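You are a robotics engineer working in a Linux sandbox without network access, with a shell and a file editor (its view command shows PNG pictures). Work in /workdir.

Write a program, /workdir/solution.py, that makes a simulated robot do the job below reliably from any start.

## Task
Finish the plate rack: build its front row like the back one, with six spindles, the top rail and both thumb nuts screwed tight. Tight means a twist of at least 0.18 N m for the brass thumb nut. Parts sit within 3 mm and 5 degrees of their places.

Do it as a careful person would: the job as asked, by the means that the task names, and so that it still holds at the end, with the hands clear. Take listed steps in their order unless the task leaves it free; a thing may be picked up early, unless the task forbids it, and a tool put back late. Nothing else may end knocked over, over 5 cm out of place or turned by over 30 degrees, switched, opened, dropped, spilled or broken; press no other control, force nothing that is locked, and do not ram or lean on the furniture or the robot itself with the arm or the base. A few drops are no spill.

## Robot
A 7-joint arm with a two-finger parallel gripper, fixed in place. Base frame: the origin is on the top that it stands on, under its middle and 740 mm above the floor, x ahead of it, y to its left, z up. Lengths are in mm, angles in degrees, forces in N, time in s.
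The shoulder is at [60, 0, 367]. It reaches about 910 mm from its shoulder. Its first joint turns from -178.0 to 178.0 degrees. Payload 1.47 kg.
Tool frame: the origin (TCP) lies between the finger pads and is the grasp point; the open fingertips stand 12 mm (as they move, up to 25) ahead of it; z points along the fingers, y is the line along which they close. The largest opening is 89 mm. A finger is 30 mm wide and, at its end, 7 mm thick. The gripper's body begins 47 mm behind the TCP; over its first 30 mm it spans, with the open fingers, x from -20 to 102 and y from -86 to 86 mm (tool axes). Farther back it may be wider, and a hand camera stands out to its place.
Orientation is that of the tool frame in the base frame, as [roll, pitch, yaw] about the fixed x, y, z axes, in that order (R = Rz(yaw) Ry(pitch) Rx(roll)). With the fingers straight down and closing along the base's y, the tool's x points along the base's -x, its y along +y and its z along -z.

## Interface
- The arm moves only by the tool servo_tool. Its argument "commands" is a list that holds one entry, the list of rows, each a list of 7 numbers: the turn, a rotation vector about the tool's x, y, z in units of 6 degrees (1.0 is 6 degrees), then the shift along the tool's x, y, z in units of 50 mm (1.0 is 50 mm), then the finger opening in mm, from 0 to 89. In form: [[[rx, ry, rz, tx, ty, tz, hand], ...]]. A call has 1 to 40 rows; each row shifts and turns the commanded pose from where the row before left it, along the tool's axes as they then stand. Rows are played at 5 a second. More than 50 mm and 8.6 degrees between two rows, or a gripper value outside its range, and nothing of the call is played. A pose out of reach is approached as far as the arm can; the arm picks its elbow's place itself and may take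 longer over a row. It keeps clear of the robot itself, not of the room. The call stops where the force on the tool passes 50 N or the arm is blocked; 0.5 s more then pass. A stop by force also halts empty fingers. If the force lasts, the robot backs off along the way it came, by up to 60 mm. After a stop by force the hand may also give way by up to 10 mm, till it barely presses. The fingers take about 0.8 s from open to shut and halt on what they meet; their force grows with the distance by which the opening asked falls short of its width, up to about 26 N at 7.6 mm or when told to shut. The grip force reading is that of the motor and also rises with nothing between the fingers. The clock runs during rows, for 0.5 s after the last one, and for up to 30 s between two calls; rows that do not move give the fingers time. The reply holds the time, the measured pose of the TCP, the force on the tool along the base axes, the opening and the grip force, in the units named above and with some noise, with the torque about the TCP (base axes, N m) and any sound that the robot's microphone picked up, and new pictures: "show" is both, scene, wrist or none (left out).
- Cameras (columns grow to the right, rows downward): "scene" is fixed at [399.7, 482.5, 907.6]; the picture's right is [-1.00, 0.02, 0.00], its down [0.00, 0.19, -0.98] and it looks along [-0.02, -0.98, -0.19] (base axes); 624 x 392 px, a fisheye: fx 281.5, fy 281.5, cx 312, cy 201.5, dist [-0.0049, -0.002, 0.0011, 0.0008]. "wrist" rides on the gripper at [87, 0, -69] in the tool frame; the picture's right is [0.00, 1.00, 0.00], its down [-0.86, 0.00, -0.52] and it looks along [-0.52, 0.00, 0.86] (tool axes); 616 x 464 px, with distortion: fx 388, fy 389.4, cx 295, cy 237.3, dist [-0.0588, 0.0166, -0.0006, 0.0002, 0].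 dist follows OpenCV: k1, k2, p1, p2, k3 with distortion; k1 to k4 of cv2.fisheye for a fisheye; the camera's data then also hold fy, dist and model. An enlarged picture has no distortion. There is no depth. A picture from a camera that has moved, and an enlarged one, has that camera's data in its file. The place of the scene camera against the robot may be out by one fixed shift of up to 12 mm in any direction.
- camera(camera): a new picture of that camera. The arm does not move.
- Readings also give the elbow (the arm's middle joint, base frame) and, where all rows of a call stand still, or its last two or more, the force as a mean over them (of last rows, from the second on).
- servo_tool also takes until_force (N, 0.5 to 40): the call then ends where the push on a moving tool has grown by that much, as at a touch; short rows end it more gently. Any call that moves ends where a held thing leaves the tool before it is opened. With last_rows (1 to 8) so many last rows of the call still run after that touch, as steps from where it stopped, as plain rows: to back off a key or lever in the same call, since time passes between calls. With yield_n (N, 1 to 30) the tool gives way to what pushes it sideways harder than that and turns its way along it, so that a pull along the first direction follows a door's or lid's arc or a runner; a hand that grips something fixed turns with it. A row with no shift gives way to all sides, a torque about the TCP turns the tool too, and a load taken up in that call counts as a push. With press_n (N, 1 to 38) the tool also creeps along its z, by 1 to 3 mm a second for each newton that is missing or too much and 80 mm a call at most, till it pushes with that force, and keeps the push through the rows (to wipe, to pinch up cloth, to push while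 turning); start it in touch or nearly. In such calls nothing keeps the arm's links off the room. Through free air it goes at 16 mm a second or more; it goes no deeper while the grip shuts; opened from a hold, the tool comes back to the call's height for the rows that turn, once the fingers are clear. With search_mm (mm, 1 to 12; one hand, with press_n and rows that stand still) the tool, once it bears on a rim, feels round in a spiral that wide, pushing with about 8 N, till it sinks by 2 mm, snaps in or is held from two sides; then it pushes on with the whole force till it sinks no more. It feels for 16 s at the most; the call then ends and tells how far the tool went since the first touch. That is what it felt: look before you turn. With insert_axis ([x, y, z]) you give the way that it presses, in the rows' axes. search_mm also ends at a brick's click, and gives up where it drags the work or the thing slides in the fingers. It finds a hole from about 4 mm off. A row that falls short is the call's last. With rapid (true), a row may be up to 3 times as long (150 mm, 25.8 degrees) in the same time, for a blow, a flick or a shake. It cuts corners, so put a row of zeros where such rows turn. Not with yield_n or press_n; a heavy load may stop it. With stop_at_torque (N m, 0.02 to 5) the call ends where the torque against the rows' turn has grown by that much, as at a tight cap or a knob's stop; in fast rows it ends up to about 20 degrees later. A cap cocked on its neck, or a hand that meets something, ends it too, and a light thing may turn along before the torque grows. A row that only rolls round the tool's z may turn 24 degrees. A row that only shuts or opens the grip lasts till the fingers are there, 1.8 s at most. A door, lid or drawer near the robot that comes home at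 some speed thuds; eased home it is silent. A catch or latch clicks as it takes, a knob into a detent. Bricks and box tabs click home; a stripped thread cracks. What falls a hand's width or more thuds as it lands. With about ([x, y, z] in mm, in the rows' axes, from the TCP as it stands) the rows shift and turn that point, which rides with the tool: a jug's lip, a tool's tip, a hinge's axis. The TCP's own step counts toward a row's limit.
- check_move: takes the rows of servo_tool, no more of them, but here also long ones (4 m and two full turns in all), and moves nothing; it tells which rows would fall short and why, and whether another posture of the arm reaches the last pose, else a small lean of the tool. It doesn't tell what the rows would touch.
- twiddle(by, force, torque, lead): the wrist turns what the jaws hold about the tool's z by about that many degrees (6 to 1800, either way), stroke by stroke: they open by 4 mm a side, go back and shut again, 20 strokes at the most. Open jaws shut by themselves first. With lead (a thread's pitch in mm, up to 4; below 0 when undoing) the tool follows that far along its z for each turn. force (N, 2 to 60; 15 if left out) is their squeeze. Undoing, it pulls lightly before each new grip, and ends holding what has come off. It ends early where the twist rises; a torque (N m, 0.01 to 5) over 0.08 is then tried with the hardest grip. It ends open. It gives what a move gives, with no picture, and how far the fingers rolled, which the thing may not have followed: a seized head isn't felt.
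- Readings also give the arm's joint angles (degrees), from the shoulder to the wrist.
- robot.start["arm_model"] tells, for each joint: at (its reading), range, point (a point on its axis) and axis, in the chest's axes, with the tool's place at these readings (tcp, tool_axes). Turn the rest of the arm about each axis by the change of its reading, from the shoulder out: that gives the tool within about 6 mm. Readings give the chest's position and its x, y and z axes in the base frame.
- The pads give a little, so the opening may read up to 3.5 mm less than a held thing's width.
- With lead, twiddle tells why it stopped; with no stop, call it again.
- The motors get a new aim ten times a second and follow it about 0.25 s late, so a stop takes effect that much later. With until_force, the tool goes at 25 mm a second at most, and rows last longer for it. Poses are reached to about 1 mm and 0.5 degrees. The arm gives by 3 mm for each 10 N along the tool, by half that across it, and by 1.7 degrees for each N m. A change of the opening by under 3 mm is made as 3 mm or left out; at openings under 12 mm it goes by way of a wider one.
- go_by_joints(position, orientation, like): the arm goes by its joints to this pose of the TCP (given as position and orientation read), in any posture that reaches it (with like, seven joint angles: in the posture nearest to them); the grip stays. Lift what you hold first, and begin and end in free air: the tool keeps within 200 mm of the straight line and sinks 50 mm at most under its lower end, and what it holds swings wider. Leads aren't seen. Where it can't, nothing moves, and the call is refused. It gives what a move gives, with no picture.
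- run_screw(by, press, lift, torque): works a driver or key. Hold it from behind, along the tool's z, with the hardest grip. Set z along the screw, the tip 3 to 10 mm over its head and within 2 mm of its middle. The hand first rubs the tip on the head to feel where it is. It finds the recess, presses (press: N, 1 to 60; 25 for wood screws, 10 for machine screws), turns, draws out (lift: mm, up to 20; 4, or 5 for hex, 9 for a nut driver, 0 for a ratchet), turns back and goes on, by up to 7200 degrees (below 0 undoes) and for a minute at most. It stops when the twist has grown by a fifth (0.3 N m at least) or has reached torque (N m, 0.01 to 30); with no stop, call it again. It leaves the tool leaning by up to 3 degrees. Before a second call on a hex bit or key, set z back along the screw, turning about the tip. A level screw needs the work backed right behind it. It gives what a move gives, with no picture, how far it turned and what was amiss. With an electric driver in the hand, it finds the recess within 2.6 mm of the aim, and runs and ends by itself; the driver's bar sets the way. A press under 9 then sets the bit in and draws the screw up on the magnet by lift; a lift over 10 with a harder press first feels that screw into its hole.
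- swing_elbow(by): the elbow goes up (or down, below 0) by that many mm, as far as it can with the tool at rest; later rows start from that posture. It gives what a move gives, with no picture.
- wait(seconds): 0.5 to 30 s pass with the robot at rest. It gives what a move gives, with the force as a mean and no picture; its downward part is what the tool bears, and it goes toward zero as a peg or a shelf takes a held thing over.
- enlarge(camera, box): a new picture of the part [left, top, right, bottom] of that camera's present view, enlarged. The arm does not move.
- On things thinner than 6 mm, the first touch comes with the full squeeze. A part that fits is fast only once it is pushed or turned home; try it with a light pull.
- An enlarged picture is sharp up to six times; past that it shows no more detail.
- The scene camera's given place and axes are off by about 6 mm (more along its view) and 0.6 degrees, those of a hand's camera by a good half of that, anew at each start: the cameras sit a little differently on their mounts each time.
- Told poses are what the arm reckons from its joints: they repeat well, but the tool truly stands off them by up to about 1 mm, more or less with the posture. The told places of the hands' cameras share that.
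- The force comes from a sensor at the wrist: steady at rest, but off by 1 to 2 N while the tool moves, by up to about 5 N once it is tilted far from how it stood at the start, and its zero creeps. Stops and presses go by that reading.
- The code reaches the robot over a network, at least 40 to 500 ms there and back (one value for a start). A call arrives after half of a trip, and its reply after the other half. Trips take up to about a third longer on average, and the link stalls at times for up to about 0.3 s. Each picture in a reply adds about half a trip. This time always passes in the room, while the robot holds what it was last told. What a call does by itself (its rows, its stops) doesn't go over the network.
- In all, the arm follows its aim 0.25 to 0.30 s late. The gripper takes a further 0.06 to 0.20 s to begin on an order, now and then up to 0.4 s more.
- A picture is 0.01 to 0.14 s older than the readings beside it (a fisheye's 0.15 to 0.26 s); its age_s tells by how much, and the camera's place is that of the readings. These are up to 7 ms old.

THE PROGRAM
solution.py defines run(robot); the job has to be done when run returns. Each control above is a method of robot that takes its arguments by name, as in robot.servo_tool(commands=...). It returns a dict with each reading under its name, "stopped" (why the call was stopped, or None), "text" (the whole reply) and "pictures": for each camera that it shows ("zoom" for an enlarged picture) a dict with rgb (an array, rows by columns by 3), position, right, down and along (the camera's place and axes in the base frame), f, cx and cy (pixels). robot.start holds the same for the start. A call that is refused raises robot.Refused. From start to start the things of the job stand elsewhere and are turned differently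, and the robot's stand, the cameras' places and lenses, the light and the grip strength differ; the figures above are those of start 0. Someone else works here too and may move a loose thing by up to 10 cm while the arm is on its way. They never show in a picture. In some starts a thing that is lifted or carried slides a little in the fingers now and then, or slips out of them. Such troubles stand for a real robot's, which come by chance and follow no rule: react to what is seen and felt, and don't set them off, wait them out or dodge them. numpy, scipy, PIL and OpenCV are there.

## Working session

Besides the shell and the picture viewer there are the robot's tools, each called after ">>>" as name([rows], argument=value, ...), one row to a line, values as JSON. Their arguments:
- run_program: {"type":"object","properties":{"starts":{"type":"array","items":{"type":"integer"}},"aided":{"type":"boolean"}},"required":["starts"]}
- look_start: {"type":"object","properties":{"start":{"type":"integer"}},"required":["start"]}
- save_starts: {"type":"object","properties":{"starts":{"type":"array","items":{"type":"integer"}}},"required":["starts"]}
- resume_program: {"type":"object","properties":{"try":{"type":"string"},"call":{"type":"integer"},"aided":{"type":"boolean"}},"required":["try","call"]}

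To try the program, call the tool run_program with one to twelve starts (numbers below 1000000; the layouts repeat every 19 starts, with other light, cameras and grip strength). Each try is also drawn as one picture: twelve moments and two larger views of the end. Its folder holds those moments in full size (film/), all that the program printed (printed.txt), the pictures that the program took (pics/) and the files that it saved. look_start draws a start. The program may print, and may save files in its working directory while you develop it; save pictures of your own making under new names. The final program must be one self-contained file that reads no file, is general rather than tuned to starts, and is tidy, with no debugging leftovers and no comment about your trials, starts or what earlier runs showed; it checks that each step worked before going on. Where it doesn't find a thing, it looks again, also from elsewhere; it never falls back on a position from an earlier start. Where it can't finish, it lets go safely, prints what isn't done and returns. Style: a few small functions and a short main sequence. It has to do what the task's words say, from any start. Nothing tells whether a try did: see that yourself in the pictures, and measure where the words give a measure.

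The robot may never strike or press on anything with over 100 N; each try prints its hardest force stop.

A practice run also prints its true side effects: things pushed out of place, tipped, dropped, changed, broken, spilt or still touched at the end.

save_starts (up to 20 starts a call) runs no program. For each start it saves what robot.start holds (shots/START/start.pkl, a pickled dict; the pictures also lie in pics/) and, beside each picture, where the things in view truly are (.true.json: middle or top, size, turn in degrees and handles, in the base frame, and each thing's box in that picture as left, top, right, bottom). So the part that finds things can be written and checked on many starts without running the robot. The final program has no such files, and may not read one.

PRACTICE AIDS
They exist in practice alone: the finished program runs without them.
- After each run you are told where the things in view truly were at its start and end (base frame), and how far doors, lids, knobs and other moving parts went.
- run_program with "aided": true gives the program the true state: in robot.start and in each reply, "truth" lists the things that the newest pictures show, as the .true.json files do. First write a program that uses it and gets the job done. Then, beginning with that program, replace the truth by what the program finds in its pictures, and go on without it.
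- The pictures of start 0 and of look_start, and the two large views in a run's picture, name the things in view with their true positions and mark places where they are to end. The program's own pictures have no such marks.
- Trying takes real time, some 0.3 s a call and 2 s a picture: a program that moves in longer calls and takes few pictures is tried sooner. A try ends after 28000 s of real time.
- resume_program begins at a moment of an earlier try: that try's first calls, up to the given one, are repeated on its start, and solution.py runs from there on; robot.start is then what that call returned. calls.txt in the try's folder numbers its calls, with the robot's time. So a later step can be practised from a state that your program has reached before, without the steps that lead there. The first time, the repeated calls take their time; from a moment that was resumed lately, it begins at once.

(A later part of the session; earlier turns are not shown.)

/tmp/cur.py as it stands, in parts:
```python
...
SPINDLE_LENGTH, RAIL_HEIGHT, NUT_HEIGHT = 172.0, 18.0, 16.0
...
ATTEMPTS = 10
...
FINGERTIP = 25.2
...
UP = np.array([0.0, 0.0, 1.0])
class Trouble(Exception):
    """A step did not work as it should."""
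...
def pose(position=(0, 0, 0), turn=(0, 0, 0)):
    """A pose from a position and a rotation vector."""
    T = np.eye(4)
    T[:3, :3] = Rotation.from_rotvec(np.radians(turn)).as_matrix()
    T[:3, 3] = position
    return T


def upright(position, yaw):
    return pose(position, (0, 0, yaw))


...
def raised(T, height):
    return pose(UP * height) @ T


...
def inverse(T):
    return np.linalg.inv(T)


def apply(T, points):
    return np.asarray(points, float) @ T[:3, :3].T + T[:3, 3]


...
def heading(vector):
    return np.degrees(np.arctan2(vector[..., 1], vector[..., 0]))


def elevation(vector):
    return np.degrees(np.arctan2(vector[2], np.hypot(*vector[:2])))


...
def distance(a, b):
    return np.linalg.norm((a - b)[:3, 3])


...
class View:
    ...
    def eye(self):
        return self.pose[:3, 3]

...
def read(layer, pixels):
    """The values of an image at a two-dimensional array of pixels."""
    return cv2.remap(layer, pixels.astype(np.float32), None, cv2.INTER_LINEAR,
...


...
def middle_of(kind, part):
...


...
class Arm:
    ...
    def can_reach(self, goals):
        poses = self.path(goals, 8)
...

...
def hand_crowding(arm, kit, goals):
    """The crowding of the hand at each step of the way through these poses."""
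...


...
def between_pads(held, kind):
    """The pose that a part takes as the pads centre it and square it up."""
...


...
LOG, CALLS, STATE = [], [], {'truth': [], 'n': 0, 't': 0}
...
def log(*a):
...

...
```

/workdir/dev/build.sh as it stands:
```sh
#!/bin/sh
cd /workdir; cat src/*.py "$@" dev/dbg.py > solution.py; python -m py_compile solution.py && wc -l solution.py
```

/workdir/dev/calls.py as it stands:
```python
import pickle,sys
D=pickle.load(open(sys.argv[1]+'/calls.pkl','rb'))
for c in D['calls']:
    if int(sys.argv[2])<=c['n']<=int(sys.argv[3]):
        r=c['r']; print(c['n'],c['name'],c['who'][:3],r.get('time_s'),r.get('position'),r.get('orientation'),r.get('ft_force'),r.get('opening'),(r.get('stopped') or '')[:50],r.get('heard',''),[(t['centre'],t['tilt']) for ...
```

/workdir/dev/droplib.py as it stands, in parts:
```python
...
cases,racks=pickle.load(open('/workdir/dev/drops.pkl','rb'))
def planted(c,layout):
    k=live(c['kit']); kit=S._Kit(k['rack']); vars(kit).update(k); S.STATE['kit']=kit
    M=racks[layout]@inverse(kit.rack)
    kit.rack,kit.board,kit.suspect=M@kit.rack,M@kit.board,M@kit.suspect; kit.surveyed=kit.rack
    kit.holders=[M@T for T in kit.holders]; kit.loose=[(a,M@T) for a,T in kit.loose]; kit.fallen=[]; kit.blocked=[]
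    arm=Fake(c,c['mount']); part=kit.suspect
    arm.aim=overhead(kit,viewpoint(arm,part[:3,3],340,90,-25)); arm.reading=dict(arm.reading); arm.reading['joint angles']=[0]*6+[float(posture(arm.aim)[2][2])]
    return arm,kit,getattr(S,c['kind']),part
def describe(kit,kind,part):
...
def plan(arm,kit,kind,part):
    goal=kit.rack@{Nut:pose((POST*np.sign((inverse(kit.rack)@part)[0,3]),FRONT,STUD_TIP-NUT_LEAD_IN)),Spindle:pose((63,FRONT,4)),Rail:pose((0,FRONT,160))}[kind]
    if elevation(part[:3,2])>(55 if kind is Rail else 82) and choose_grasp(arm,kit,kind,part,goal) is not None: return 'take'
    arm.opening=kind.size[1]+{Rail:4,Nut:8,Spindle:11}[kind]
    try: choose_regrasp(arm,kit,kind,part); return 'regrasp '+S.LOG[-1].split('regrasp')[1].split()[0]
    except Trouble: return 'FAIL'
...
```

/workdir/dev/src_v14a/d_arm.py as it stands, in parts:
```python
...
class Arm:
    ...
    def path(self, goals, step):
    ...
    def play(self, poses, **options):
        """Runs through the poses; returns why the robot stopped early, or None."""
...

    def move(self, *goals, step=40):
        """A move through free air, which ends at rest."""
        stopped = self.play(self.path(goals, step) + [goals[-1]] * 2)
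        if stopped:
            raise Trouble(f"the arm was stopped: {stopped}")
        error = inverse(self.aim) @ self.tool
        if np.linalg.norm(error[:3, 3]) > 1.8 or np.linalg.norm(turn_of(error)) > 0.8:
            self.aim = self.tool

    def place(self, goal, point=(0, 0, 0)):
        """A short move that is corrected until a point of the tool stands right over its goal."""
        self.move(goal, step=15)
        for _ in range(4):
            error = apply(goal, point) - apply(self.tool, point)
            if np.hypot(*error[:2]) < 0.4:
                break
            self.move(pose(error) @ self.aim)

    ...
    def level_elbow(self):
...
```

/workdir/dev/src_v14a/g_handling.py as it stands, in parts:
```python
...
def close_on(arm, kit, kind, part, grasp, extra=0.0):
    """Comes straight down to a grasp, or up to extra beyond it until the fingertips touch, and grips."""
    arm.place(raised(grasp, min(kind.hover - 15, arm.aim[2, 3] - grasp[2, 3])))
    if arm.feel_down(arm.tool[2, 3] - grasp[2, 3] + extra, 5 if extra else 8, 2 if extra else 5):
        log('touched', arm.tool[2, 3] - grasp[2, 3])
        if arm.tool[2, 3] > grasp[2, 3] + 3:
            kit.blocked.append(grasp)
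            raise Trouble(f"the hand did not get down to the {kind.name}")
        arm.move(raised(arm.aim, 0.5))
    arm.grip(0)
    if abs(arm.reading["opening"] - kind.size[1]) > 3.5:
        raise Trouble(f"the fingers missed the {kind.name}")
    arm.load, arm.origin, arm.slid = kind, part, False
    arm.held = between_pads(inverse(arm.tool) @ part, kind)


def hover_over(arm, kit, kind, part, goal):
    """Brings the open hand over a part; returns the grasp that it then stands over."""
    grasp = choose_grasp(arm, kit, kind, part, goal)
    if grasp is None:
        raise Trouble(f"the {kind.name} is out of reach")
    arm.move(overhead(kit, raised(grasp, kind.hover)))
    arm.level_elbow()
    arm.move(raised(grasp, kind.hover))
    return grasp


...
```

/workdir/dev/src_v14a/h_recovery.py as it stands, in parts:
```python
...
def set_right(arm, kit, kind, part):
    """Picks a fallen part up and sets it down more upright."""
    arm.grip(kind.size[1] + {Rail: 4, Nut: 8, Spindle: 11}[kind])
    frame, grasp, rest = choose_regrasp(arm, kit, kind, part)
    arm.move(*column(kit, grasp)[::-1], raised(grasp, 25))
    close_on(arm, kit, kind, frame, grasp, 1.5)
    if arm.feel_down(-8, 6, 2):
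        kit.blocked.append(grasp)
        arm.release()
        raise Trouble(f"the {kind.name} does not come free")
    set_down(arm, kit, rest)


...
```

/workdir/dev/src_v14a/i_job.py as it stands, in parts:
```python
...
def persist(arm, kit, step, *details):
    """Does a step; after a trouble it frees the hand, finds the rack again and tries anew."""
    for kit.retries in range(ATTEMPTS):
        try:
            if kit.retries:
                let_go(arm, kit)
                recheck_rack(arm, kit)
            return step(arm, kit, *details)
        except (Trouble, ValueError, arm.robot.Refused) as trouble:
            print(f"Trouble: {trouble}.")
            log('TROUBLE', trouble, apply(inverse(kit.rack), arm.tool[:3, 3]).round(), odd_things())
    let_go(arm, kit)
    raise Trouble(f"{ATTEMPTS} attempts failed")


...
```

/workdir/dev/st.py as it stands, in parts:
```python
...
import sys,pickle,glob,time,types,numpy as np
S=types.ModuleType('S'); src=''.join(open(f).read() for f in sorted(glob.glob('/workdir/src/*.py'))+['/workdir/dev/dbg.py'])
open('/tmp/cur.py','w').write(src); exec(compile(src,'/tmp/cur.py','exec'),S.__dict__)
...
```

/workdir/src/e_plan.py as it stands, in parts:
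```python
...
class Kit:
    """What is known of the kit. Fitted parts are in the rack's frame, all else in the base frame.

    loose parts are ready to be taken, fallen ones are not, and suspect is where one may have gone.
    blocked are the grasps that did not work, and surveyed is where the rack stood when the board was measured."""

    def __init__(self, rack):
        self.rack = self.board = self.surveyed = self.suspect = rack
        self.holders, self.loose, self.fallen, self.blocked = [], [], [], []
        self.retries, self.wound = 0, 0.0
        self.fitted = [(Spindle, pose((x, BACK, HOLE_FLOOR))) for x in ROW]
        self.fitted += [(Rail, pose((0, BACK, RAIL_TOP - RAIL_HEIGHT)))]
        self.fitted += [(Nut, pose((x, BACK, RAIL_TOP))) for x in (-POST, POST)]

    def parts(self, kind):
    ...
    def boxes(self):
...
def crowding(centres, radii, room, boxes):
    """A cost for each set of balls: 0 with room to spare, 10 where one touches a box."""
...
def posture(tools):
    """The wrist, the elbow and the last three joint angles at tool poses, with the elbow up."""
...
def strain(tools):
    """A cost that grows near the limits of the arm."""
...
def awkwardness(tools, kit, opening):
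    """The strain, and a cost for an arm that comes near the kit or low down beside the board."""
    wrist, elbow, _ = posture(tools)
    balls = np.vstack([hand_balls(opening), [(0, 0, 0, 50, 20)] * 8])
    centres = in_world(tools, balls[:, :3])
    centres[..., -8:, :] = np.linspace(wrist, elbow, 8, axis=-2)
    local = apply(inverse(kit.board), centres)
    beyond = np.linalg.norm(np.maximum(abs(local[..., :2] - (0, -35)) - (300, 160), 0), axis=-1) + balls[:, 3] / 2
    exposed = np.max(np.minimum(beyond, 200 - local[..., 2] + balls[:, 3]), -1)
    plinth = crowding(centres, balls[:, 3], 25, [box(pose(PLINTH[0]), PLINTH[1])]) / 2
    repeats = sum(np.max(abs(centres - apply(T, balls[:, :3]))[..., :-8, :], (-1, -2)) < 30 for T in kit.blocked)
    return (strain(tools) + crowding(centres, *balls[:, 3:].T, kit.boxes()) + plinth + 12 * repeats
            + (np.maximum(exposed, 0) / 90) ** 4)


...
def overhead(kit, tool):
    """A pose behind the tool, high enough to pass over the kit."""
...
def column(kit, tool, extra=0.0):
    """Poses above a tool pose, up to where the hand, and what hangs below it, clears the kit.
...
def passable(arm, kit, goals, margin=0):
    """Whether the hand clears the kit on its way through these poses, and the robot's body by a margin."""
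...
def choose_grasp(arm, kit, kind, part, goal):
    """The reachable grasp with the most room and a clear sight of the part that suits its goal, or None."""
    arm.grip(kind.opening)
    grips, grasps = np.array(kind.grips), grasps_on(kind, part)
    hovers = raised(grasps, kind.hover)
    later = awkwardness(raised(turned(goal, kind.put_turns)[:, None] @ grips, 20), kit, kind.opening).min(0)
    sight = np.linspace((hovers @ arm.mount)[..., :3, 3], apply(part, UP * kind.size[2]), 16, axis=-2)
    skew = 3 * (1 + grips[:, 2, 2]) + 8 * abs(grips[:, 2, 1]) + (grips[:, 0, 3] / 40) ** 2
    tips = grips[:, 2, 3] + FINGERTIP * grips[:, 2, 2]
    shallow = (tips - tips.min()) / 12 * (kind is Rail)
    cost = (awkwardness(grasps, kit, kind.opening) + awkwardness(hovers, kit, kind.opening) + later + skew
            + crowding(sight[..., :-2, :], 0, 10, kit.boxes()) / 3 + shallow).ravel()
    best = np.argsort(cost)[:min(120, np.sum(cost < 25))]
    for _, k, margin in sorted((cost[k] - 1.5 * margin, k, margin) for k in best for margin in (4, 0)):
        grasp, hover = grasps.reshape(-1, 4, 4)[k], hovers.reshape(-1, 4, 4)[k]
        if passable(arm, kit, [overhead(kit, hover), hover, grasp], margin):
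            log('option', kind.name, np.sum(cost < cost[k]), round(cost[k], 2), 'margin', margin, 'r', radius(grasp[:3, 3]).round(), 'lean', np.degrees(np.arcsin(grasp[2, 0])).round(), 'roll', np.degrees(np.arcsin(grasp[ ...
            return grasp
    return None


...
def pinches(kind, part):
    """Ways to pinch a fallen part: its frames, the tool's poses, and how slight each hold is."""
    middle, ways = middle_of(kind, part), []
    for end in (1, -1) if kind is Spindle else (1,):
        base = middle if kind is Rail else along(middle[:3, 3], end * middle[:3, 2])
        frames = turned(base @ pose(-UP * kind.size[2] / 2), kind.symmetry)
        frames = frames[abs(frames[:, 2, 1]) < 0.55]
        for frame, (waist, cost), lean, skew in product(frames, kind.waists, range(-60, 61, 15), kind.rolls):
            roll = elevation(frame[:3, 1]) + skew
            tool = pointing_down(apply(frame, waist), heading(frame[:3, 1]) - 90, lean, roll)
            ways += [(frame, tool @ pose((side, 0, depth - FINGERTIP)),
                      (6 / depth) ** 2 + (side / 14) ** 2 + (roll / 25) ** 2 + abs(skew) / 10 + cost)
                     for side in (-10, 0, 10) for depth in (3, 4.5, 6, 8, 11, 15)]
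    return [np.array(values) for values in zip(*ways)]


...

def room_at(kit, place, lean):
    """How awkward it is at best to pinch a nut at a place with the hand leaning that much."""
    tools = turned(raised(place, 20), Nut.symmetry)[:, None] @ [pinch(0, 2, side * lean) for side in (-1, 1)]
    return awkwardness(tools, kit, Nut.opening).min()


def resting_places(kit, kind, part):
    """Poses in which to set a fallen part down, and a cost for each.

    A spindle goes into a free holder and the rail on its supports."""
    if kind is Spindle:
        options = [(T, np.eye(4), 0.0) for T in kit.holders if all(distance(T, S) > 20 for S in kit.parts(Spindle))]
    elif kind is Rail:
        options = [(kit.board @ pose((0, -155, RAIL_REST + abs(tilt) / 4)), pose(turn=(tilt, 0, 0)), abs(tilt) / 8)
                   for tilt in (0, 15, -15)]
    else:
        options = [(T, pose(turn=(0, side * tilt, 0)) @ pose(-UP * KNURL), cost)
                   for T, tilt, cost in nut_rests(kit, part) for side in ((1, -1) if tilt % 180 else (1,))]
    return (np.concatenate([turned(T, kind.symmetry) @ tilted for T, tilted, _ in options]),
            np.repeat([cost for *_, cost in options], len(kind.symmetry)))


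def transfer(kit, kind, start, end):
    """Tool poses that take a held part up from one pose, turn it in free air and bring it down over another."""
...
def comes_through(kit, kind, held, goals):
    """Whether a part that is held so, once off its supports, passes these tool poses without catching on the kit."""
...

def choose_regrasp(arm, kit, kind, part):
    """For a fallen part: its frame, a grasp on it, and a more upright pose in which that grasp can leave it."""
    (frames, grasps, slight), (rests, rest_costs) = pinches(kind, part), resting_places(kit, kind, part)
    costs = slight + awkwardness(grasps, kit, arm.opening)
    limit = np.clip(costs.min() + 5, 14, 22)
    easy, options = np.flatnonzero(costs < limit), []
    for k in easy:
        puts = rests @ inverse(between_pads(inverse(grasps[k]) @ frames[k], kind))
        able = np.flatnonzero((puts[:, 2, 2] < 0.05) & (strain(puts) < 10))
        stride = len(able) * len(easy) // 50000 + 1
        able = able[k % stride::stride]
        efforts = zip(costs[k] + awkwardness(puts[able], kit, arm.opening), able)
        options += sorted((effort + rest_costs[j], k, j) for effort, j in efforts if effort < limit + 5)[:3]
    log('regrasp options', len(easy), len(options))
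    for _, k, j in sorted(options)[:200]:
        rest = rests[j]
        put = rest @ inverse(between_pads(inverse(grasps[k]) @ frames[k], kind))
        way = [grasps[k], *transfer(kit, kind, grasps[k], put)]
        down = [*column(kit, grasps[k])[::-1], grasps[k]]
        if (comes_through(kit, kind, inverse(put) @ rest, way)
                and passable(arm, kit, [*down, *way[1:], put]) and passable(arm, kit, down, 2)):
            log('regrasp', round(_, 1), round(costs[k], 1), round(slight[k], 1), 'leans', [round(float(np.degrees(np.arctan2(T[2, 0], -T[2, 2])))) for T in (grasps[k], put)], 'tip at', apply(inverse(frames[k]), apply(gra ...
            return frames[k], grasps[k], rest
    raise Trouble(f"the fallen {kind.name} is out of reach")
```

```bash
cd /workdir; python - <<'E'
import re
def sub(f,a,b):
    p='/workdir/src/'+f; s=open(p).read(); assert s.count(a)==1,(f,a,s.count(a)); open(p,'w').write(s.replace(a,b))
sub('d_arm.py','''    def move(self, *goals, step=40):
        """A move through free air, which ends at rest."""
        stopped = self.play(self.path(goals, step) + [goals[-1]] * 2)
''','''    def move(self, *goals, step=40, **options):
        """A move through free air, which ends at rest."""
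        stopped = self.play(self.path(goals, step) + [goals[-1]] * 2, **options)
''')
sub('d_arm.py','''    def place(self, goal''','''    def creep(self, *goals):
        """A slow move close to the kit, which gives up at a touch."""
        self.move(*goals, step=8, until_force=10)

    def place(self, goal''')
sub('g_handling.py','''            kit.blocked.append(grasp)
            raise Trouble(f"the hand did''','''            raise Trouble(f"the hand did''')
sub('g_handling.py','''    arm.move(overhead(kit, raised(grasp, kind.hover)))
    arm.level_elbow()
    arm.move(raised(grasp, kind.hover))
''','''    kit.tried.append(grasp)
    arm.move(overhead(kit, raised(grasp, kind.hover)))
    arm.level_elbow()
    arm.creep(raised(grasp, kind.hover))
''')
sub('h_recovery.py','''    arm.move(*column(kit, grasp)[::-1], raised(grasp, 25))
''','''    top, *way = column(kit, grasp)[::-1]
    kit.tried.append(grasp)
    arm.move(top)
    arm.creep(*way, raised(grasp, 25))
''')
sub('h_recovery.py','''        kit.blocked.append(grasp)
''','')
sub('e_plan.py','''    blocked are the grasps that did not work, and surveyed''','''    tried are the grasps of the present step, and surveyed''')
sub('e_plan.py','self.fallen, self.blocked =','self.fallen, self.tried =')
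sub('e_plan.py','for T in kit.blocked)','for T in kit.tried)')
sub('e_plan.py','''    cost = (awkwardness(grasps, kit, kind.opening) + awkwardness(hovers, kit, kind.opening) + later + skew
''','''    closing = np.maximum(awkwardness(grasps, kit, kind.opening), awkwardness(grasps, kit, kind.size[1]))
    cost = (closing + awkwardness(hovers, kit, kind.opening) + later + skew
''')
sub('i_job.py','''    for kit.retries in range(ATTEMPTS):
''','''    kit.tried = []
    for kit.retries in range(ATTEMPTS):
''')
E
sed -i 's/kit.blocked=\[\]/kit.tried=[]/' dev/droplib.py; grep -n "blocked" src/*.py; sleep 420; wc -l /tmp/a0.txt /tmp/a1.txt; pgrep -f t134
```

```text
  24 /tmp/a0.txt
  25 /tmp/a1.txt
  49 total
3640
```

```bash
cd /workdir; pkill -f t134.py; cat > dev/ed.py <<'E'
def sub(f,a,b):
    p='/workdir/src/'+f; s=open(p).read(); assert s.count(a)==1,(f,a,s.count(a)); open(p,'w').write(s.replace(a,b))
E
cd dev; python - <<'E'
from ed import sub
sub('e_plan.py','''    easy, options = np.flatnonzero(costs < limit), []
''','''    easy, options = np.argsort(costs)[:np.sum(costs < limit)], []
    easy = easy[::len(easy) // 400 + 1]
''')
E
cat > t134.py <<'E'
from droplib import *
from multiprocessing import Pool
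def job(i):
    c=cases[i]; out=[]; t=time.time()
    for L in (0,4,8,2,6,9):
        arm,kit,kind,part=planted(c,L); S.LOG.clear(); r=plan(arm,kit,kind,part); out.append(r if r!='FAIL' else 'FAIL:'+'/'.join([l for l in S.LOG if 'options' in l][-1].split()[-2:]))
    print(i,'F' if c['forced'] else 'N',describe(kit,kind,part),*out,round(time.time()-t),flush=True)
idx=[int(a) for a in sys.argv[2:]] or [i for i,c in enumerate(cases) if c['kind']==sys.argv[1]]
with Pool(2) as p: p.map(job,idx,1)
E
export OMP_NUM_THREADS=1; python t134.py Nut > /tmp/n.txt 2>&1; wc -l /tmp/n.txt
```

```text
Still running in the background as job /tmp/bash_jobs.1000/34f182b9d3b0 (pid 3686).
```

```bash
wc -l /tmp/n.txt; grep -E "FAIL" /tmp/n.txt | sed "s/regrasp //g" | sort -n; grep -o FAIL /tmp/n.txt | wc -l
```

```text
87 /tmp/n.txt
4 F (277, -181, 8, 0) 12.0 FAIL:0/0 3.4 5.2 9.3 take 25
45 F (185, -109, 8, 180) 11.0 FAIL:0/0 10.3 10.1 10.6 9.1 31
48 F (128, -104, 9, 180) 19.2 FAIL:3/9 FAIL:6/18 FAIL:9/27 12.0 12.0 32
53 F (72, -111, 10, 180) 11.3 FAIL:9/27 17.9 13.8 6.0 5.9 34
63 N (-128, -111, 13, 96) FAIL:32/96 17.6 13.4 12.8 16.0 13.3 44
66 F (188, -72, 9, 180) 16.1 FAIL:0/0 20.9 19.9 17.7 16.7 20
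73 F (371, -307, -2, 80) FAIL:0/0 FAIL:0/0 21.3 21.2 FAIL:0/0 FAIL:0/0 18
77 F (111, 40, 30, 180) FAIL:0/0 FAIL:0/0 FAIL:0/0 FAIL:0/0 FAIL:0/0 FAIL:0/0 18
86 F (189, -71, 8, 180) FAIL:7/21 FAIL:0/0 FAIL:2/6 21.4 FAIL:2/6 FAIL:2/6 26
95 F (175, -130, 8, 0) take FAIL:16/48 take take take take 16
97 F (107, -103, 13, 94) FAIL:0/0 FAIL:0/0 FAIL:0/0 FAIL:0/0 FAIL:0/0 FAIL:0/0 8
116 F (184, -73, 8, 180) 18.3 FAIL:0/0 23.0 22.0 19.6 18.5 18
31
```

```bash
cd /workdir/dev; export OMP_NUM_THREADS=1; timeout 578 python t134.py Spindle > /tmp/s.txt 2>&1; sed "s/regrasp //g" /tmp/s.txt | sort -n
```

```text
0 N (-212, 1, 97, 21) 0.4 0.4 0.2 0.2 0.5 0.4 32
2 N (19, -58, 91, 2) take take take take take take 1
5 F (17, -87, 32, 88) 2.4 7.4 10.4 1.0 0.5 0.5 62
6 F (-4, -64, 29, 90) FAIL:131/246 FAIL:62/153 FAIL:279/714 FAIL:321/888 FAIL:299/882 FAIL:319/939 164
7 N (-5, -64, 28, 89) FAIL:124/252 FAIL:63/159 FAIL:269/702 FAIL:302/843 FAIL:283/834 FAIL:302/888 169
8 F (94, -104, 33, 87) 3.6 3.8 FAIL:117/73 FAIL:210/193 0.7 1.0 52
9 F (114, -98, 32, 87) 4.0 5.5 FAIL:144/213 FAIL:175/268 1.0 1.1 59
14 F (113, -95, 32, 87) 3.9 5.2 FAIL:124/190 FAIL:136/229 1.0 1.1 59
25 N (233, 70, 88, 0) take take take take take take 0
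31 N (155, -26, 29, 90) 1.1 1.0 2.9 2.3 1.0 1.0 20
69 F (123, -116, 33, 87) 4.5 12.1 7.3 FAIL:235/186 1.7 1.7 50
74 F (48, -45, 105, 19) 0.2 0.3 0.2 0.2 0.2 0.2 34
75 F (101, -126, 34, 86) 5.7 4.2 FAIL:203/25 10.7 1.5 0.9 23
78 F (-214, -255, 1, 85) 1.2 1.5 2.8 2.2 0.9 1.0 23
83 F (134, -125, 34, 86) 6.3 9.1 6.7 FAIL:281/124 1.8 1.6 38
84 F (121, -109, 32, 87) 4.8 10.1 11.1 FAIL:205/240 1.5 1.3 52
87 F (5, -42, 29, 90) 14.9 17.9 14.2 14.2 14.0 14.0 4
90 F (122, -123, 7, 90) FAIL:26/42 FAIL:12/11 7.6 FAIL:6/6 FAIL:8/6 4.9 10
92 F (122, -106, 31, 87) 5.0 FAIL:115/76 10.7 FAIL:205/248 1.6 1.3 68
98 F (78, -161, 35, 90) 1.6 1.6 FAIL:187/103 7.8 1.9 1.9 42
106 F (-190, 53, 6, 90) 3.2 3.2 6.6 5.3 FAIL:6/18 FAIL:0/0 11
109 N (194, -111, 7, 90) 10.0 FAIL:3/0 FAIL:3/0 FAIL:8/0 FAIL:7/0 9.1 6
110 F (194, -112, 6, 90) 6.1 FAIL:2/0 FAIL:4/0 FAIL:5/0 FAIL:4/0 9.8 6
```

```bash
cd /workdir/dev; python - <<'E'
from ed import sub
s=open('/workdir/src/e_plan.py').read()
a=s.index('def choose_regrasp')
s=s[:a]+'''def regrasps(kit, kind, part, opening):
    """Ways to regrasp a fallen part, easiest first: its frame, a grasp, the tool's pose at a resting place, and that."""
    (frames, grasps, slight), (rests, rest_costs) = pinches(kind, part), resting_places(kit, kind, part)
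    costs = slight + awkwardness(grasps, kit, opening)
    limit = np.clip(costs.min() + 5, 14, 22)
    easy, options = np.argsort(costs)[:np.sum(costs < limit)], []
    easy = easy[::len(easy) // 400 + 1]
    for k in easy:
        puts = rests @ inverse(between_pads(inverse(grasps[k]) @ frames[k], kind))
        able = np.flatnonzero((puts[:, 2, 2] < 0.05) & (strain(puts) < 10))
        stride = len(able) * len(easy) // 50000 + 1
        able = able[k % stride::stride]
        efforts = awkwardness(puts[able], kit, opening) + costs[k]
        best = np.argsort(efforts + rest_costs[able] + 99 * (efforts > limit + 5))[:min(2, np.sum(efforts < limit + 5))]
        options += [(effort + rest_costs[j], frames[k], grasps[k], puts[j], rests[j])
                    for effort, j in zip(efforts[best], able[best])]
    log('regrasp options', len(easy), len(options))
    return [option for option in sorted(options, key=lambda option: option[0])]


def choose_regrasp(arm, kit, kind, part):
    """For a fallen part: its frame, a grasp, a pose from which the hand can rise with it, and where to leave it."""
    options = regrasps(kit, kind, part, arm.opening)
    steps = [apply(upright(UP * 20, heading(part[:3, 2]) + turn), (length, 0, 0))
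             for length in (60, 130) for turn in range(0, 360, 45)]
    for (_, frame, grasp, put, rest), step in [*product(options[:200], [UP * 20]),
                                               *product(options[::len(options) // 40 + 1], steps)]:
        lead = [grasp, raised(grasp, 20), pose(step) @ grasp]
        down, way = (lead + column(kit, lead[-1]))[::-1], lead + transfer(kit, kind, lead[-1], put)
        if (comes_through(kit, kind, inverse(put) @ rest, way)
                and passable(arm, kit, [*down, *way[1:], put]) and passable(arm, kit, down, 2)):
            log('regrasp', round(_, 1), 'step', (inverse(kit.rack)[:3, :3] @ step).round(), 'leans', [round(float(np.degrees(np.arctan2(T[2, 0], -T[2, 2])))) for T in (grasp, put)], 'roll', np.degrees(np.arcsin(grasp[2, 1])).round(), 'tip at', apply(inverse(frame), apply(grasp, UP * FINGERTIP)), 'rest', apply(inverse(kit.rack), rest[:3, 3]), round(90 - elevation(rest[:3, 2])), np.round(posture(grasp)[2]), np.round(posture(put)[2]))
            return frame, grasp, lead[-1], rest
    raise Trouble(f"the fallen {kind.name} is out of reach")
'''
s=s.replace('abs(frames[:, 2, 1]) < 0.55','abs(frames[:, 2, 1]) < 0.75')
open('/workdir/src/e_plan.py','w').write(s)
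E
sed -i "s/return 'regrasp '+S.LOG\[-1\].split('regrasp')\[1\].split()\[0\]/return 'regrasp '+S.LOG[-1].split('regrasp')[1].split()[0]+'*'*('step [ 0.  0. 20.]' not in S.LOG[-1].replace('-0.',' 0.'))/" droplib.py
sed -i 's/for L in (0,4,8,2,6,9):/for L in eval(os.environ.get("L","(0,4,8,2,6,9)")):/; s/^from multiprocessing/import os\nfrom multiprocessing/' t134.py
export OMP_NUM_THREADS=1; L="(8,2,6)" timeout 578 python t134.py Spindle 6 8 9 75 83 90 98 106 109 > /tmp/s.txt 2>&1; sed "s/regrasp //g" /tmp/s.txt | sort -n
```

```text
6 F (-4, -64, 29, 90) FAIL:279/476 FAIL:327/604 FAIL:361/712 280
8 F (94, -104, 33, 87) 11.1* 14.2 0.7 36
9 F (114, -98, 32, 87) 6.9 7.0 1.0 23
75 F (101, -126, 34, 86) 7.4 11.4 1.6 14
83 F (134, -125, 34, 86) 4.3 4.3 1.8 10
90 F (122, -123, 7, 90) 7.6 8.9* FAIL:8/4 12
98 F (78, -161, 35, 90) 8.7* 7.9 2.1 25
106 F (-190, 53, 6, 90) 6.6 5.3 FAIL:6/12 32
109 N (194, -111, 7, 90) FAIL:3/0 FAIL:8/0 FAIL:7/0 3
```

```bash
cd /workdir/dev; cat > t137.py <<'E'
from droplib import *
from collections import Counter
arm,kit,kind,part=planted(cases[int(sys.argv[1])],int(sys.argv[2])); R=inverse(kit.rack); arm.opening=23 if kind is Spindle else 33
print(apply(R,apply(part,[UP*0,UP*172])).round(),[(k.name[:3],apply(R,T[:3,3]).round().tolist()) for k,T in kit.loose])
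options=regrasps(kit,kind,part,arm.opening)
steps = [UP*20]+[apply(upright(UP * 20, heading(part[:3, 2]) + turn), (length, 0, 0)) for length in (60, 130) for turn in range(0, 360, 45)]
for (c,frame,grasp,put,rest) in options[::len(options)//6+1]:
    out=[]
    for step in steps:
        lead = [grasp, raised(grasp, 20), pose(step) @ grasp]
        down, way = (lead + column(kit, lead[-1]))[::-1], lead + transfer(kit, kind, lead[-1], put)
        out.append(''.join('.X'[not b] for b in (comes_through(kit, kind, inverse(put) @ rest, way),hand_crowding(arm,kit,down).max()<9,hand_crowding(arm,kit,[*down,*way[1:],put]).max()<9,arm.can_reach([*down,*way[1:],put]))))
    print(round(c,1),apply(R,apply(grasp,UP*25)).round(),(R@grasp)[:3,2].round(1),*out)
E
OMP_NUM_THREADS=1 python t137.py 6 6; OMP_NUM_THREADS=1 python t137.py 90 6;  OMP_NUM_THREADS=1 python t137.py 106 6
```

```text
[[  65.  -13.   29.]
 [ -74. -114.   29.]] [('thu', [-239.0, -152.0, -0.0]), ('spi', [241.0, 66.0, -0.0]), ('thu', [241.0, -149.0, 0.0]), ('top', [1.0, -155.0, 10.0])]
1.0 [ -61. -102.   20.] [ 0.3  0.5 -0.8] X... X... X... X... X... XXX. XXX. XXX. X... X... X... X... X... XXX. XXX. XXX. XXX.
3.6 [ -68. -102.   19.] [-0.3  0.4 -0.9] X... X... X... X... X... XXX. XXX. XXX. X... X... X... X... X... XXX. XXX. XXX. XXX.
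5.8 [ -74. -111.   21.] [-0.2  0.2 -1. ] X... X... X... X... X... XXX. XXX. XXX. XXX. X... X... X... X... XXX. XXX. XXX. XXX.
7.5 [-36. -82.  22.] [ 0.2  0.6 -0.8] X... X... X... X... X... XXX. XXX. XXX. XXX. X... X... X... X... XXX. XXX. XXX. XXX.
9.3 [ -65. -104.   24.] [-0.1  0.5 -0.8] X... X... X... X... X... XXX. XXX. XXX. X... X... X... X... X... XXX. XXX. XXX. XXX.
12.4 [ -58. -100.   35.] [ 0.8  0.4 -0.5] X..X X..X X..X X..X X..X XXXX XXXX XXXX X..X X..X X..X X..X X..X XXXX XXXX XXXX XXXX
[[ 204. -148.    7.]
 [  39.  -99.    7.]] [('thu', [-240.0, -150.0, 0.0]), ('spi', [240.0, 65.0, -0.0]), ('thu', [240.0, -151.0, -0.0]), ('top', [-0.0, -155.0, 10.0])]
13.2 [ 182. -141.    8.] [-0.5  0.1 -0.9] XXX. XXX. XXX. X..X X... XXX. X... X... XXX. XXX. XXX. XXX. XXXX X..X XXX. XXX. XXX.
13.2 [ 182. -141.    8.] [-0.5  0.1 -0.9] XXX. XXX. XXX. X..X X... XXX. X... X... XXX. XXX. XXX. XXX. XXXX X..X XXX. XXX. XXX.
13.5 [ 183. -142.    9.] [-0.5  0.1 -0.9] XXX. XXX. XXX. X..X X... XXX. X... X... XXX. XXX. XXX. XXX. XXXX X..X XXX. XXX. XXX.
13.6 [ 183. -142.    9.] [-0.5  0.1 -0.9] XXX. XXX. XXX. X..X X... XXX. X... X... XXX. XXX. XXX. XXX. XXXX X..X XXX. XXX. XXX.
[[-203.  138.    6.]
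 [-177.  -32.    7.]] [('thu', [-240.0, -151.0, 0.0]), ('thu', [240.0, -150.0, 0.0]), ('top', [-0.0, -155.0, 10.0])]
21.5 [-198.  106.    2.] [ 0.  0. -1.] .XXX .XXX XXXX XXXX XXXX XXXX XXXX XXXX XXXX XXXX XXXX XXXX XXXX X..X XXXX XXXX XXXX
22.0 [-198.  106.    0.] [-0. -0. -1.] .XXX .XXX XXXX XXXX XXXX XXXX XXXX XXXX XXXX XXXX XXXX XXXX XXXX XXXX XXXX XXXX XXXX
22.7 [-198.  106.    3.] [ 0.  0. -1.] .XXX .XXX XXXX XXXX XXXX XXXX XXXX XXXX XXXX XXXX XXXX XXXX XXXX X..X XXXX XXXX XXXX
23.3 [-198.  106.    0.] [ 0.  0. -1.] .XXX .XXX XXXX XXXX XXXX XXXX XXXX XXXX XXXX XXXX XXXX XXXX XXXX X..X XXXX XXXX XXXX
```

```bash
cd /workdir/dev; python - <<'E'
from ed import sub
s=open('/workdir/src/e_plan.py').read()
a=s.index('def regrasps')
s=s[:a]+'''def regrasps(kit, kind, part, opening):
    """Ways to regrasp a fallen part, easiest first: a cost, its frame, a grasp, a resting place, the tool there."""
    (frames, grasps, slight), (rests, rest_costs) = pinches(kind, part), resting_places(kit, kind, part)
    costs = slight + awkwardness(grasps, kit, opening)
    limit = np.clip(costs.min() + 5, 14, 22)
    easy, options = np.argsort(costs)[:np.sum(costs < limit)], []
    easy = easy[::len(easy) // 400 + 1]
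    for k in easy:
        puts = rests @ inverse(between_pads(inverse(grasps[k]) @ frames[k], kind))
        able = np.flatnonzero((puts[:, 2, 2] < 0.05) & (strain(puts) < 10))
        stride = len(able) * len(easy) // 50000 + 1
        able = able[k % stride::stride]
        efforts = zip(costs[k] + awkwardness(puts[able], kit, opening), able)
        best = sorted((effort + rest_costs[j], j) for effort, j in efforts if effort < limit + 5)[:3]
        options += [(cost, frames[k], grasps[k], rests[j], puts[j]) for cost, j in best]
    log('regrasp options', len(easy), len(options))
    return sorted(options, key=lambda option: option[0])


def choose_regrasp(arm, kit, kind, part):
    """For a fallen part: its frame, poses from a grasp on it to where the hand can rise, and where to leave it.

    If the hand can nowhere rise straight up with it, it may first step aside."""
    options = regrasps(kit, kind, part, arm.opening)
    steps = [apply(upright(UP * height, heading(part[:3, 2]) + turn), (length, 0, 0))
             for length, height in ((60, 20), (60, 35), (130, 35)) for turn in range(0, 360, 45)]
    tries = [*product(options[:200], [UP * 20]), *product(options[::len(options) // 30 + 1], steps)]
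    for (_, frame, grasp, rest, put), step in tries:
        lead = [grasp, raised(grasp, step[2]), pose(step) @ grasp]
        down, way = (lead + column(kit, lead[-1]))[::-1], lead + transfer(kit, kind, lead[-1], put)
        if (comes_through(kit, kind, inverse(put) @ rest, way)
                and passable(arm, kit, [*down, *way[1:], put]) and passable(arm, kit, down, 2)):
            log('regrasp', round(_, 1), 'step', (inverse(kit.rack)[:3, :3] @ step).round(), 'leans', [round(float(np.degrees(np.arctan2(T[2, 0], -T[2, 2])))) for T in (grasp, put)], 'roll', np.degrees(np.arcsin(grasp[2, 1])).round(), 'tip at', apply(inverse(frame), apply(grasp, UP * FINGERTIP)), 'rest', apply(inverse(kit.rack), rest[:3, 3]), round(90 - elevation(rest[:3, 2])), np.round(posture(grasp)[2]), np.round(posture(put)[2]))
            return frame, lead, rest
    raise Trouble(f"the fallen {kind.name} is out of reach")
'''
open('/workdir/src/e_plan.py','w').write(s)
sub('e_plan.py','''def room_at(''','''def spindle_rests(kit, part):
    """Where a fallen spindle may be set down, and a cost: in a free holder or, to get at it better, flat on the mat."""
    flat = [kit.board @ pose((x, -113, 6), (0, side * 90, 0)) @ pose(-UP * SPINDLE_LENGTH / 2)
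            for x in (-200, 200) for side in (-1, 1)]
    core = np.linspace((0, 0, 0), UP * SPINDLE_LENGTH, 20)
    return ([(T, 0.0) for T in kit.holders if all(distance(T, other) > 20 for other in kit.parts(Spindle))]
            + [(T, 14.0) for T in flat if crowding(apply(T, core), 4, 1, kit.boxes()) == 0
               and distance(middle_of(Spindle, T), middle_of(Spindle, part)) > 60])


def room_at(''')
sub('e_plan.py','''    """Poses in which to set a fallen part down, and a cost for each.

    A spindle goes into a free holder and the rail on its supports."""
    if kind is Spindle:
        options = [(T, np.eye(4), 0.0) for T in kit.holders if all(distance(T, S) > 20 for S in kit.parts(Spindle))]
''','''    """Poses in which to set a fallen part down, and a cost for each. The rail goes on its supports."""
    if kind is Spindle:
        options = [(T, np.eye(4), cost) for T, cost in spindle_rests(kit, part)]
''')
sub('h_recovery.py','''    frame, grasp, rest = choose_regrasp(arm, kit, kind, part)
    top, *way = column(kit, grasp)[::-1]
    kit.tried.append(grasp)
    arm.move(top)
    arm.creep(*way, raised(grasp, 25))
''','''    frame, (grasp, *lead), rest = choose_regrasp(arm, kit, kind, part)
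    top, *way = (lead + column(kit, lead[-1]))[::-1]
    kit.tried.append(grasp)
    arm.move(top)
    arm.creep(*way)
''')
sub('h_recovery.py','''does not come free")
''','''does not come free")
    arm.creep(*lead)
''')
E
export OMP_NUM_THREADS=1; L="(4,8,2,6)" timeout 578 python t134.py Spindle 90 106 109 110 92 > /tmp/s.txt 2>&1; sed "s/regrasp //g" /tmp/s.txt | sort -n;  timeout 400 python t134.py Nut 45 48 53 63 86 95 > /tmp/s.txt 2>&1; sed "s/regrasp //g" /tmp/s.txt | sort -n
```

```text
90 F (122, -123, 7, 90) 30.0* 7.6 8.9* 13.2* 89
92 F (122, -106, 31, 87) 11.1 5.8 8.1 1.7 35
106 F (-190, 53, 6, 90) 3.2 6.6 5.3 FAIL:6/18 83
109 N (194, -111, 7, 90) FAIL:3/2 FAIL:3/0 FAIL:8/2 FAIL:7/1 24
110 F (194, -112, 6, 90) 25.0 29.7 34.0* 27.5 9
45 F (185, -109, 8, 180) 11.0 FAIL:0/0 10.3 11.0 10.6 9.1 30
48 F (128, -104, 9, 180) 20.5* FAIL:3/9 22.8* 24.6* 12.0 12.0 93
53 F (72, -111, 10, 180) 11.3 26.8* 16.2* 13.8 6.0 5.9 124
63 N (-128, -111, 13, 96) 29.7* 17.6 13.4 12.8 16.0 13.3 139
86 F (189, -71, 8, 180) 18.7 FAIL:0/0 FAIL:2/6 FAIL:2/6 FAIL:2/6 FAIL:2/6 103
95 F (175, -130, 8, 0) take 6.8* take take take take 16
```

```bash
cd /workdir; pgrep -fa "t13[0-9]"; cmp solution.py dev/final_v13.py && echo "solution is v13"; python dev/final.py /tmp/f.py; sed -n '/^def set_right/,/^def recover/p' src/h_recovery.py; python dev/calls.py runs/078_start271 526 531 | cut -c1-140
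```

```text
solution is v13
1811 lines
def set_right(arm, kit, kind, part):
    """Picks a fallen part up and sets it down more upright."""
    arm.grip(kind.size[1] + {Rail: 4, Nut: 8, Spindle: 11}[kind])
    frame, (grasp, *lead), rest = choose_regrasp(arm, kit, kind, part)
    top, *way = (lead + column(kit, lead[-1]))[::-1]
    kit.tried.append(grasp)
    arm.move(top)
    arm.creep(*way)
    close_on(arm, kit, kind, frame, grasp, 1.5)
    if arm.feel_down(-8, 6, 2):
        arm.release()
        raise Trouble(f"the {kind.name} does not come free")
    arm.creep(*lead)
    set_down(arm, kit, rest)


def recover(arm, kit, kind, goal):
526 servo_tool ['play', 'play', 'move'] 711.6 [544.1, -270.8, 262.6] [-179.8, 23.7, -0.3] [0.4, -0.2, -0.3] 14.0   []
527 servo_tool ['play', 'play', 'move'] 715.4 [372.6, -323.7, 386.5] [-179.5, -30.9, -46.0] [0.3, 0.3, -0.8] 88.9   []
528 camera ['look', 'look_from', 'recheck_rack'] None None None None None   []
529 servo_tool ['play', 'play', 'move'] 717.4 [372.7, -323.8, 386.4] [-179.5, -30.9, -45.9] [0.2, 0.2, -0.7] 88.9   []
530 camera ['look', 'look_from', 'recheck_rack'] None None None None None   []
531 check_move ['can_reach', 'ring', 'search'] None None None None None   []
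```

```bash
cd /workdir; python dev/resume.py '078_start271' 530 'persist(arm, kit, put_on_top, Nut, pose((-POST, FRONT, STUD_TIP-NUT_LEAD_IN)))'
```

```text
1939 solution.py
/workdir/runs/078_start271 ['look', 'look_from', 'recheck_rack', 'put_on_top', 'persist'] camera
```

>>> resume_program(try="078_start271", call=530, aided=true)

```text
start 271: the program ran to its end; ended at 1038 s after 166 calls; force stops 0; side effects: none; picture: runs/079_start271/film.png
truly, at the start (base frame, mm): plate rack middle [401.0, -331.0, 111.0], turned 180.0 degrees; maple spindle middle [641.0, -257.0, 100.0], turned 180.0 degrees; maple spindle middle [641.0, -327.0, 100.0], turned 180.0 degrees; maple spindle middle [641.0, -397.0, 100.0], turned 180.0 degrees; maple spindle middle [161.0, -255.0, 100.0], turned 180.0 degrees; maple spindle middle [161.0, -325.0, 100.0], turned 180.0 degrees; maple spindle middle [161.0, -395.0, 100.0], turned 180.0 degrees; walnut top rail middle [401.0, -176.0, 33.0], turned 180.0 degrees; brass thumb nut middle [641.0, -182.0, 22.0], turned 180.0 degrees; brass thumb nut middle [161.0, -180.0, 22.0], turned 180.0 degrees; plate rack kit board middle [401.0, -296.0, 19.0], turned 180.0 degrees
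truly, at the end (base frame, mm): plate rack middle [401.0, -331.0, 111.0], turned 180.0 degrees; maple spindle middle [464.0, -271.0, 104.0], turned 165.0 degrees; maple spindle middle [422.0, -271.0, 104.0], turned 165.0 degrees; maple spindle middle [506.0, -271.0, 104.0], turned 165.0 degrees; maple spindle middle [338.0, -270.0, 104.0], turned -161.0 degrees; maple spindle middle [380.0, -271.0, 104.0], turned -150.0 degrees; maple spindle middle [296.0, -270.0, 104.0], turned -150.0 degrees; walnut top rail middle [402.0, -270.0, 183.0], turned 180.0 degrees; brass thumb nut middle [548.0, -271.0, 206.0], turned -45.0 degrees; plate rack kit board middle [401.0, -296.0, 19.0], turned 180.0 degrees
end 166 1037.9
```

```bash
cd /workdir; cut -c1-260 runs/079_start271/log.txt | grep -v recheck; python dev/calls.py runs/078_start272 424 436 | cut -c1-100
```

```text
[16 738s] search thumb nut [-144.  -60.    0.] 4 [[-208.0, -76.0, 9.0], [-210.0, -76.0, 17.0], [-210.0, -77.0, 2.0], [-210.0, -76.0, 25.0]]
[29 758s] fallen thumb nut 0.77 1.35 tilt 0.0 true-seen [0.6 0.7 0.5] tilt 0
[31 767s] regrasp options 36 108
[34 767s] regrasp 1.7 step [ 0.  0. 20.] leans [-15, -15] roll -0.0 tip at [-11.7  -0.    5.4] rest [-200.  -150.1    0. ] 0 [ -7.  62. -21.] [-1. 58. -2.]
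[44 817s] lowered thumb nut True -0.2 [0.0, 0.2, -0.3]
[63 840s] search thumb nut [-200. -150.    0.] 4 [[-200.0, -150.0, 9.0], [-200.0, -150.0, 17.0], [-198.0, -150.0, 2.0], [-198.0, -150.0, -5.0]]
[76 860s] fallen thumb nut 0.8 1.45 tilt 0.0 true-seen [0.9 0.8 0.6] tilt 0
[91 886s] search thumb nut [-220.  -50.    0.] 4 [[-200.0, -150.0, 9.0], [-201.0, -149.0, 17.0], [-198.0, -150.0, 2.0], [-198.0, -152.0, -5.0]]
[105 908s] search thumb nut [220. -50.   0.] 4 [[224.0, -38.0, 9.0], [224.0, -36.0, 17.0], [147.0, 61.0, 186.0], [147.0, 61.0, 196.0]]
[118 929s] fallen thumb nut 0.75 1.26 tilt 0.0 true-seen [ 0.2 -0.9  0.5] tilt 0
[120 938s] regrasp options 12 36
[123 938s] regrasp 13.0 step [ 0.  0. 20.] leans [-15, -15] roll 10.0 tip at [-0.8 -0.5  7.6] rest [-140. -150.    0.] 0 [ 0. 33. 34.] [-11.  48. -24.]
[128 968s] touched 1.1008403902710455
[140 998s] lowered thumb nut True -0.2 [-0.3, 0.2, 0.1]
[149 1005s] option thumb nut 0 0.16 margin 4 r 518.0 lean -12.0 roll 0.0 at [0. 0. 5.] span 483.0 [-14.  40. -36.]
[153 1016s] hover thumb nut 0.92 [ 0.7  0.5 -0. ]
[159 1028s] held thumb nut 0.91 [-0.4 -0.4 -0.3] [ 0.  -0.3  0. ] true-seen [0.7 0.6 1. ] tilt 0
[160 1028s] socket 0.86 [ 0.4 -0.9  0. ]
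[163 1035s] lowered thumb nut True -0.3 [0.1, 0.0, -0.3]
[166 1038s] confirm thumb nut 0.97 [ 0.1  0.2 -0. ] true-seen [-0.   1.1  0.1] tilt 0
424 servo_tool ['play', 'play', 'move'] 763.6 [285.9, 258.1, 259.0] [179.8, 24.1, 29.9] [-0.4, -0.6,
425 servo_tool ['play', 'play', 'grip'] 765.0 [285.9, 258.1, 259.0] [179.8, 24.1, 29.9] [-0.5, -0.6,
426 check_move ['can_reach', '<lambda>', 'way_up'] None None None None None   [([277.0, 222.0, 22.0]
427 check_move ['can_reach', '<lambda>', 'way_up'] None None None None None   [([277.0, 222.0, 22.0]
428 check_move ['can_reach', '<lambda>', 'way_up'] None None None None None   [([277.0, 222.0, 22.0]
429 check_move ['can_reach', '<lambda>', 'way_up'] None None None None None   [([277.0, 222.0, 22.0]
430 servo_tool ['play', 'play', 'move'] 768.2 [286.1, 258.0, 264.0] [179.8, 24.1, 29.9] [-0.5, -0.5,
431 servo_tool ['play', 'play', 'move'] 771.5 [347.3, 375.5, 388.2] [-179.9, -31.0, 52.8] [-0.3, -0.
432 camera ['look', 'look_from', 'recheck_rack'] None None None None None   [([277.0, 222.0, 22.0], 
433 servo_tool ['play', 'play', 'move'] 773.8 [347.7, 376.5, 388.3] [-179.9, -31.0, 52.8] [-0.3, -0.
434 camera ['look', 'look_from', 'recheck_rack'] None None None None None   [([277.0, 222.0, 22.0], 
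435 check_move ['can_reach', 'ring', 'search'] None None None None None   [([277.0, 222.0, 22.0], 18
436 servo_tool ['play', 'play', 'move'] 777.0 [265.3, 233.6, 350.4] [179.9, -30.2, 49.0] [-0.2, -0.3
```

```bash
cd /workdir; python dev/resume.py '078_start272' 434 'persist(arm, kit, put_on_top, Nut, pose((POST, FRONT, STUD_TIP-NUT_LEAD_IN)))'
```

```text
1939 solution.py
/workdir/runs/078_start272 ['look', 'look_from', 'recheck_rack', 'put_on_top', 'persist'] camera
```

>>> resume_program(try="078_start272", call=434, aided=true)

```text
start 272: the program ran to its end; ended at 1356 s after 281 calls; force stops 0; side effects: none; picture: runs/080_start272/film.png
truly, at the start (base frame, mm): plate rack middle [350.0, 406.0, 111.0], turned -90.0 degrees; maple spindle middle [277.0, 646.0, 100.0], turned -90.0 degrees; maple spindle middle [347.0, 646.0, 100.0], turned -90.0 degrees; maple spindle middle [417.0, 646.0, 100.0], turned -90.0 degrees; maple spindle middle [274.0, 166.0, 100.0], turned -90.0 degrees; maple spindle middle [344.0, 166.0, 100.0], turned -90.0 degrees; maple spindle middle [414.0, 166.0, 100.0], turned -90.0 degrees; walnut top rail middle [195.0, 407.0, 33.0], turned -90.0 degrees; brass thumb nut middle [202.0, 647.0, 22.0], turned -90.0 degrees; brass thumb nut middle [199.0, 167.0, 22.0], turned -90.0 degrees; plate rack kit board middle [315.0, 406.0, 19.0], turned -90.0 degrees
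truly, at the end (base frame, mm): plate rack middle [350.0, 406.0, 111.0], turned -90.0 degrees; maple spindle middle [290.0, 470.0, 104.0], turned -121.0 degrees; maple spindle middle [290.0, 428.0, 104.0], turned -120.0 degrees; maple spindle middle [290.0, 511.0, 104.0], turned -105.0 degrees; maple spindle middle [289.0, 344.0, 104.0], turned -94.0 degrees; maple spindle middle [290.0, 386.0, 104.0], turned -76.0 degrees; maple spindle middle [289.0, 302.0, 104.0], turned -76.0 degrees; walnut top rail middle [290.0, 407.0, 183.0], turned -90.0 degrees; brass thumb nut middle [291.0, 553.0, 200.0], turned -111.0 degrees; brass thumb nut middle [289.0, 259.0, 206.0], turned 30.0 degrees; plate rack kit board middle [315.0, 406.0, 19.0], turned -90.0 degrees
Trouble: the fallen thumb nut is out of reach.
Trouble: the arm was stopped: stopped in row 24: the force on the tool changed by as much as was asked; the commanded pose now lies on the row's line, as far along as the tool got.
Trouble: the fallen thumb nut is out of reach.
end 281 1354.9
```

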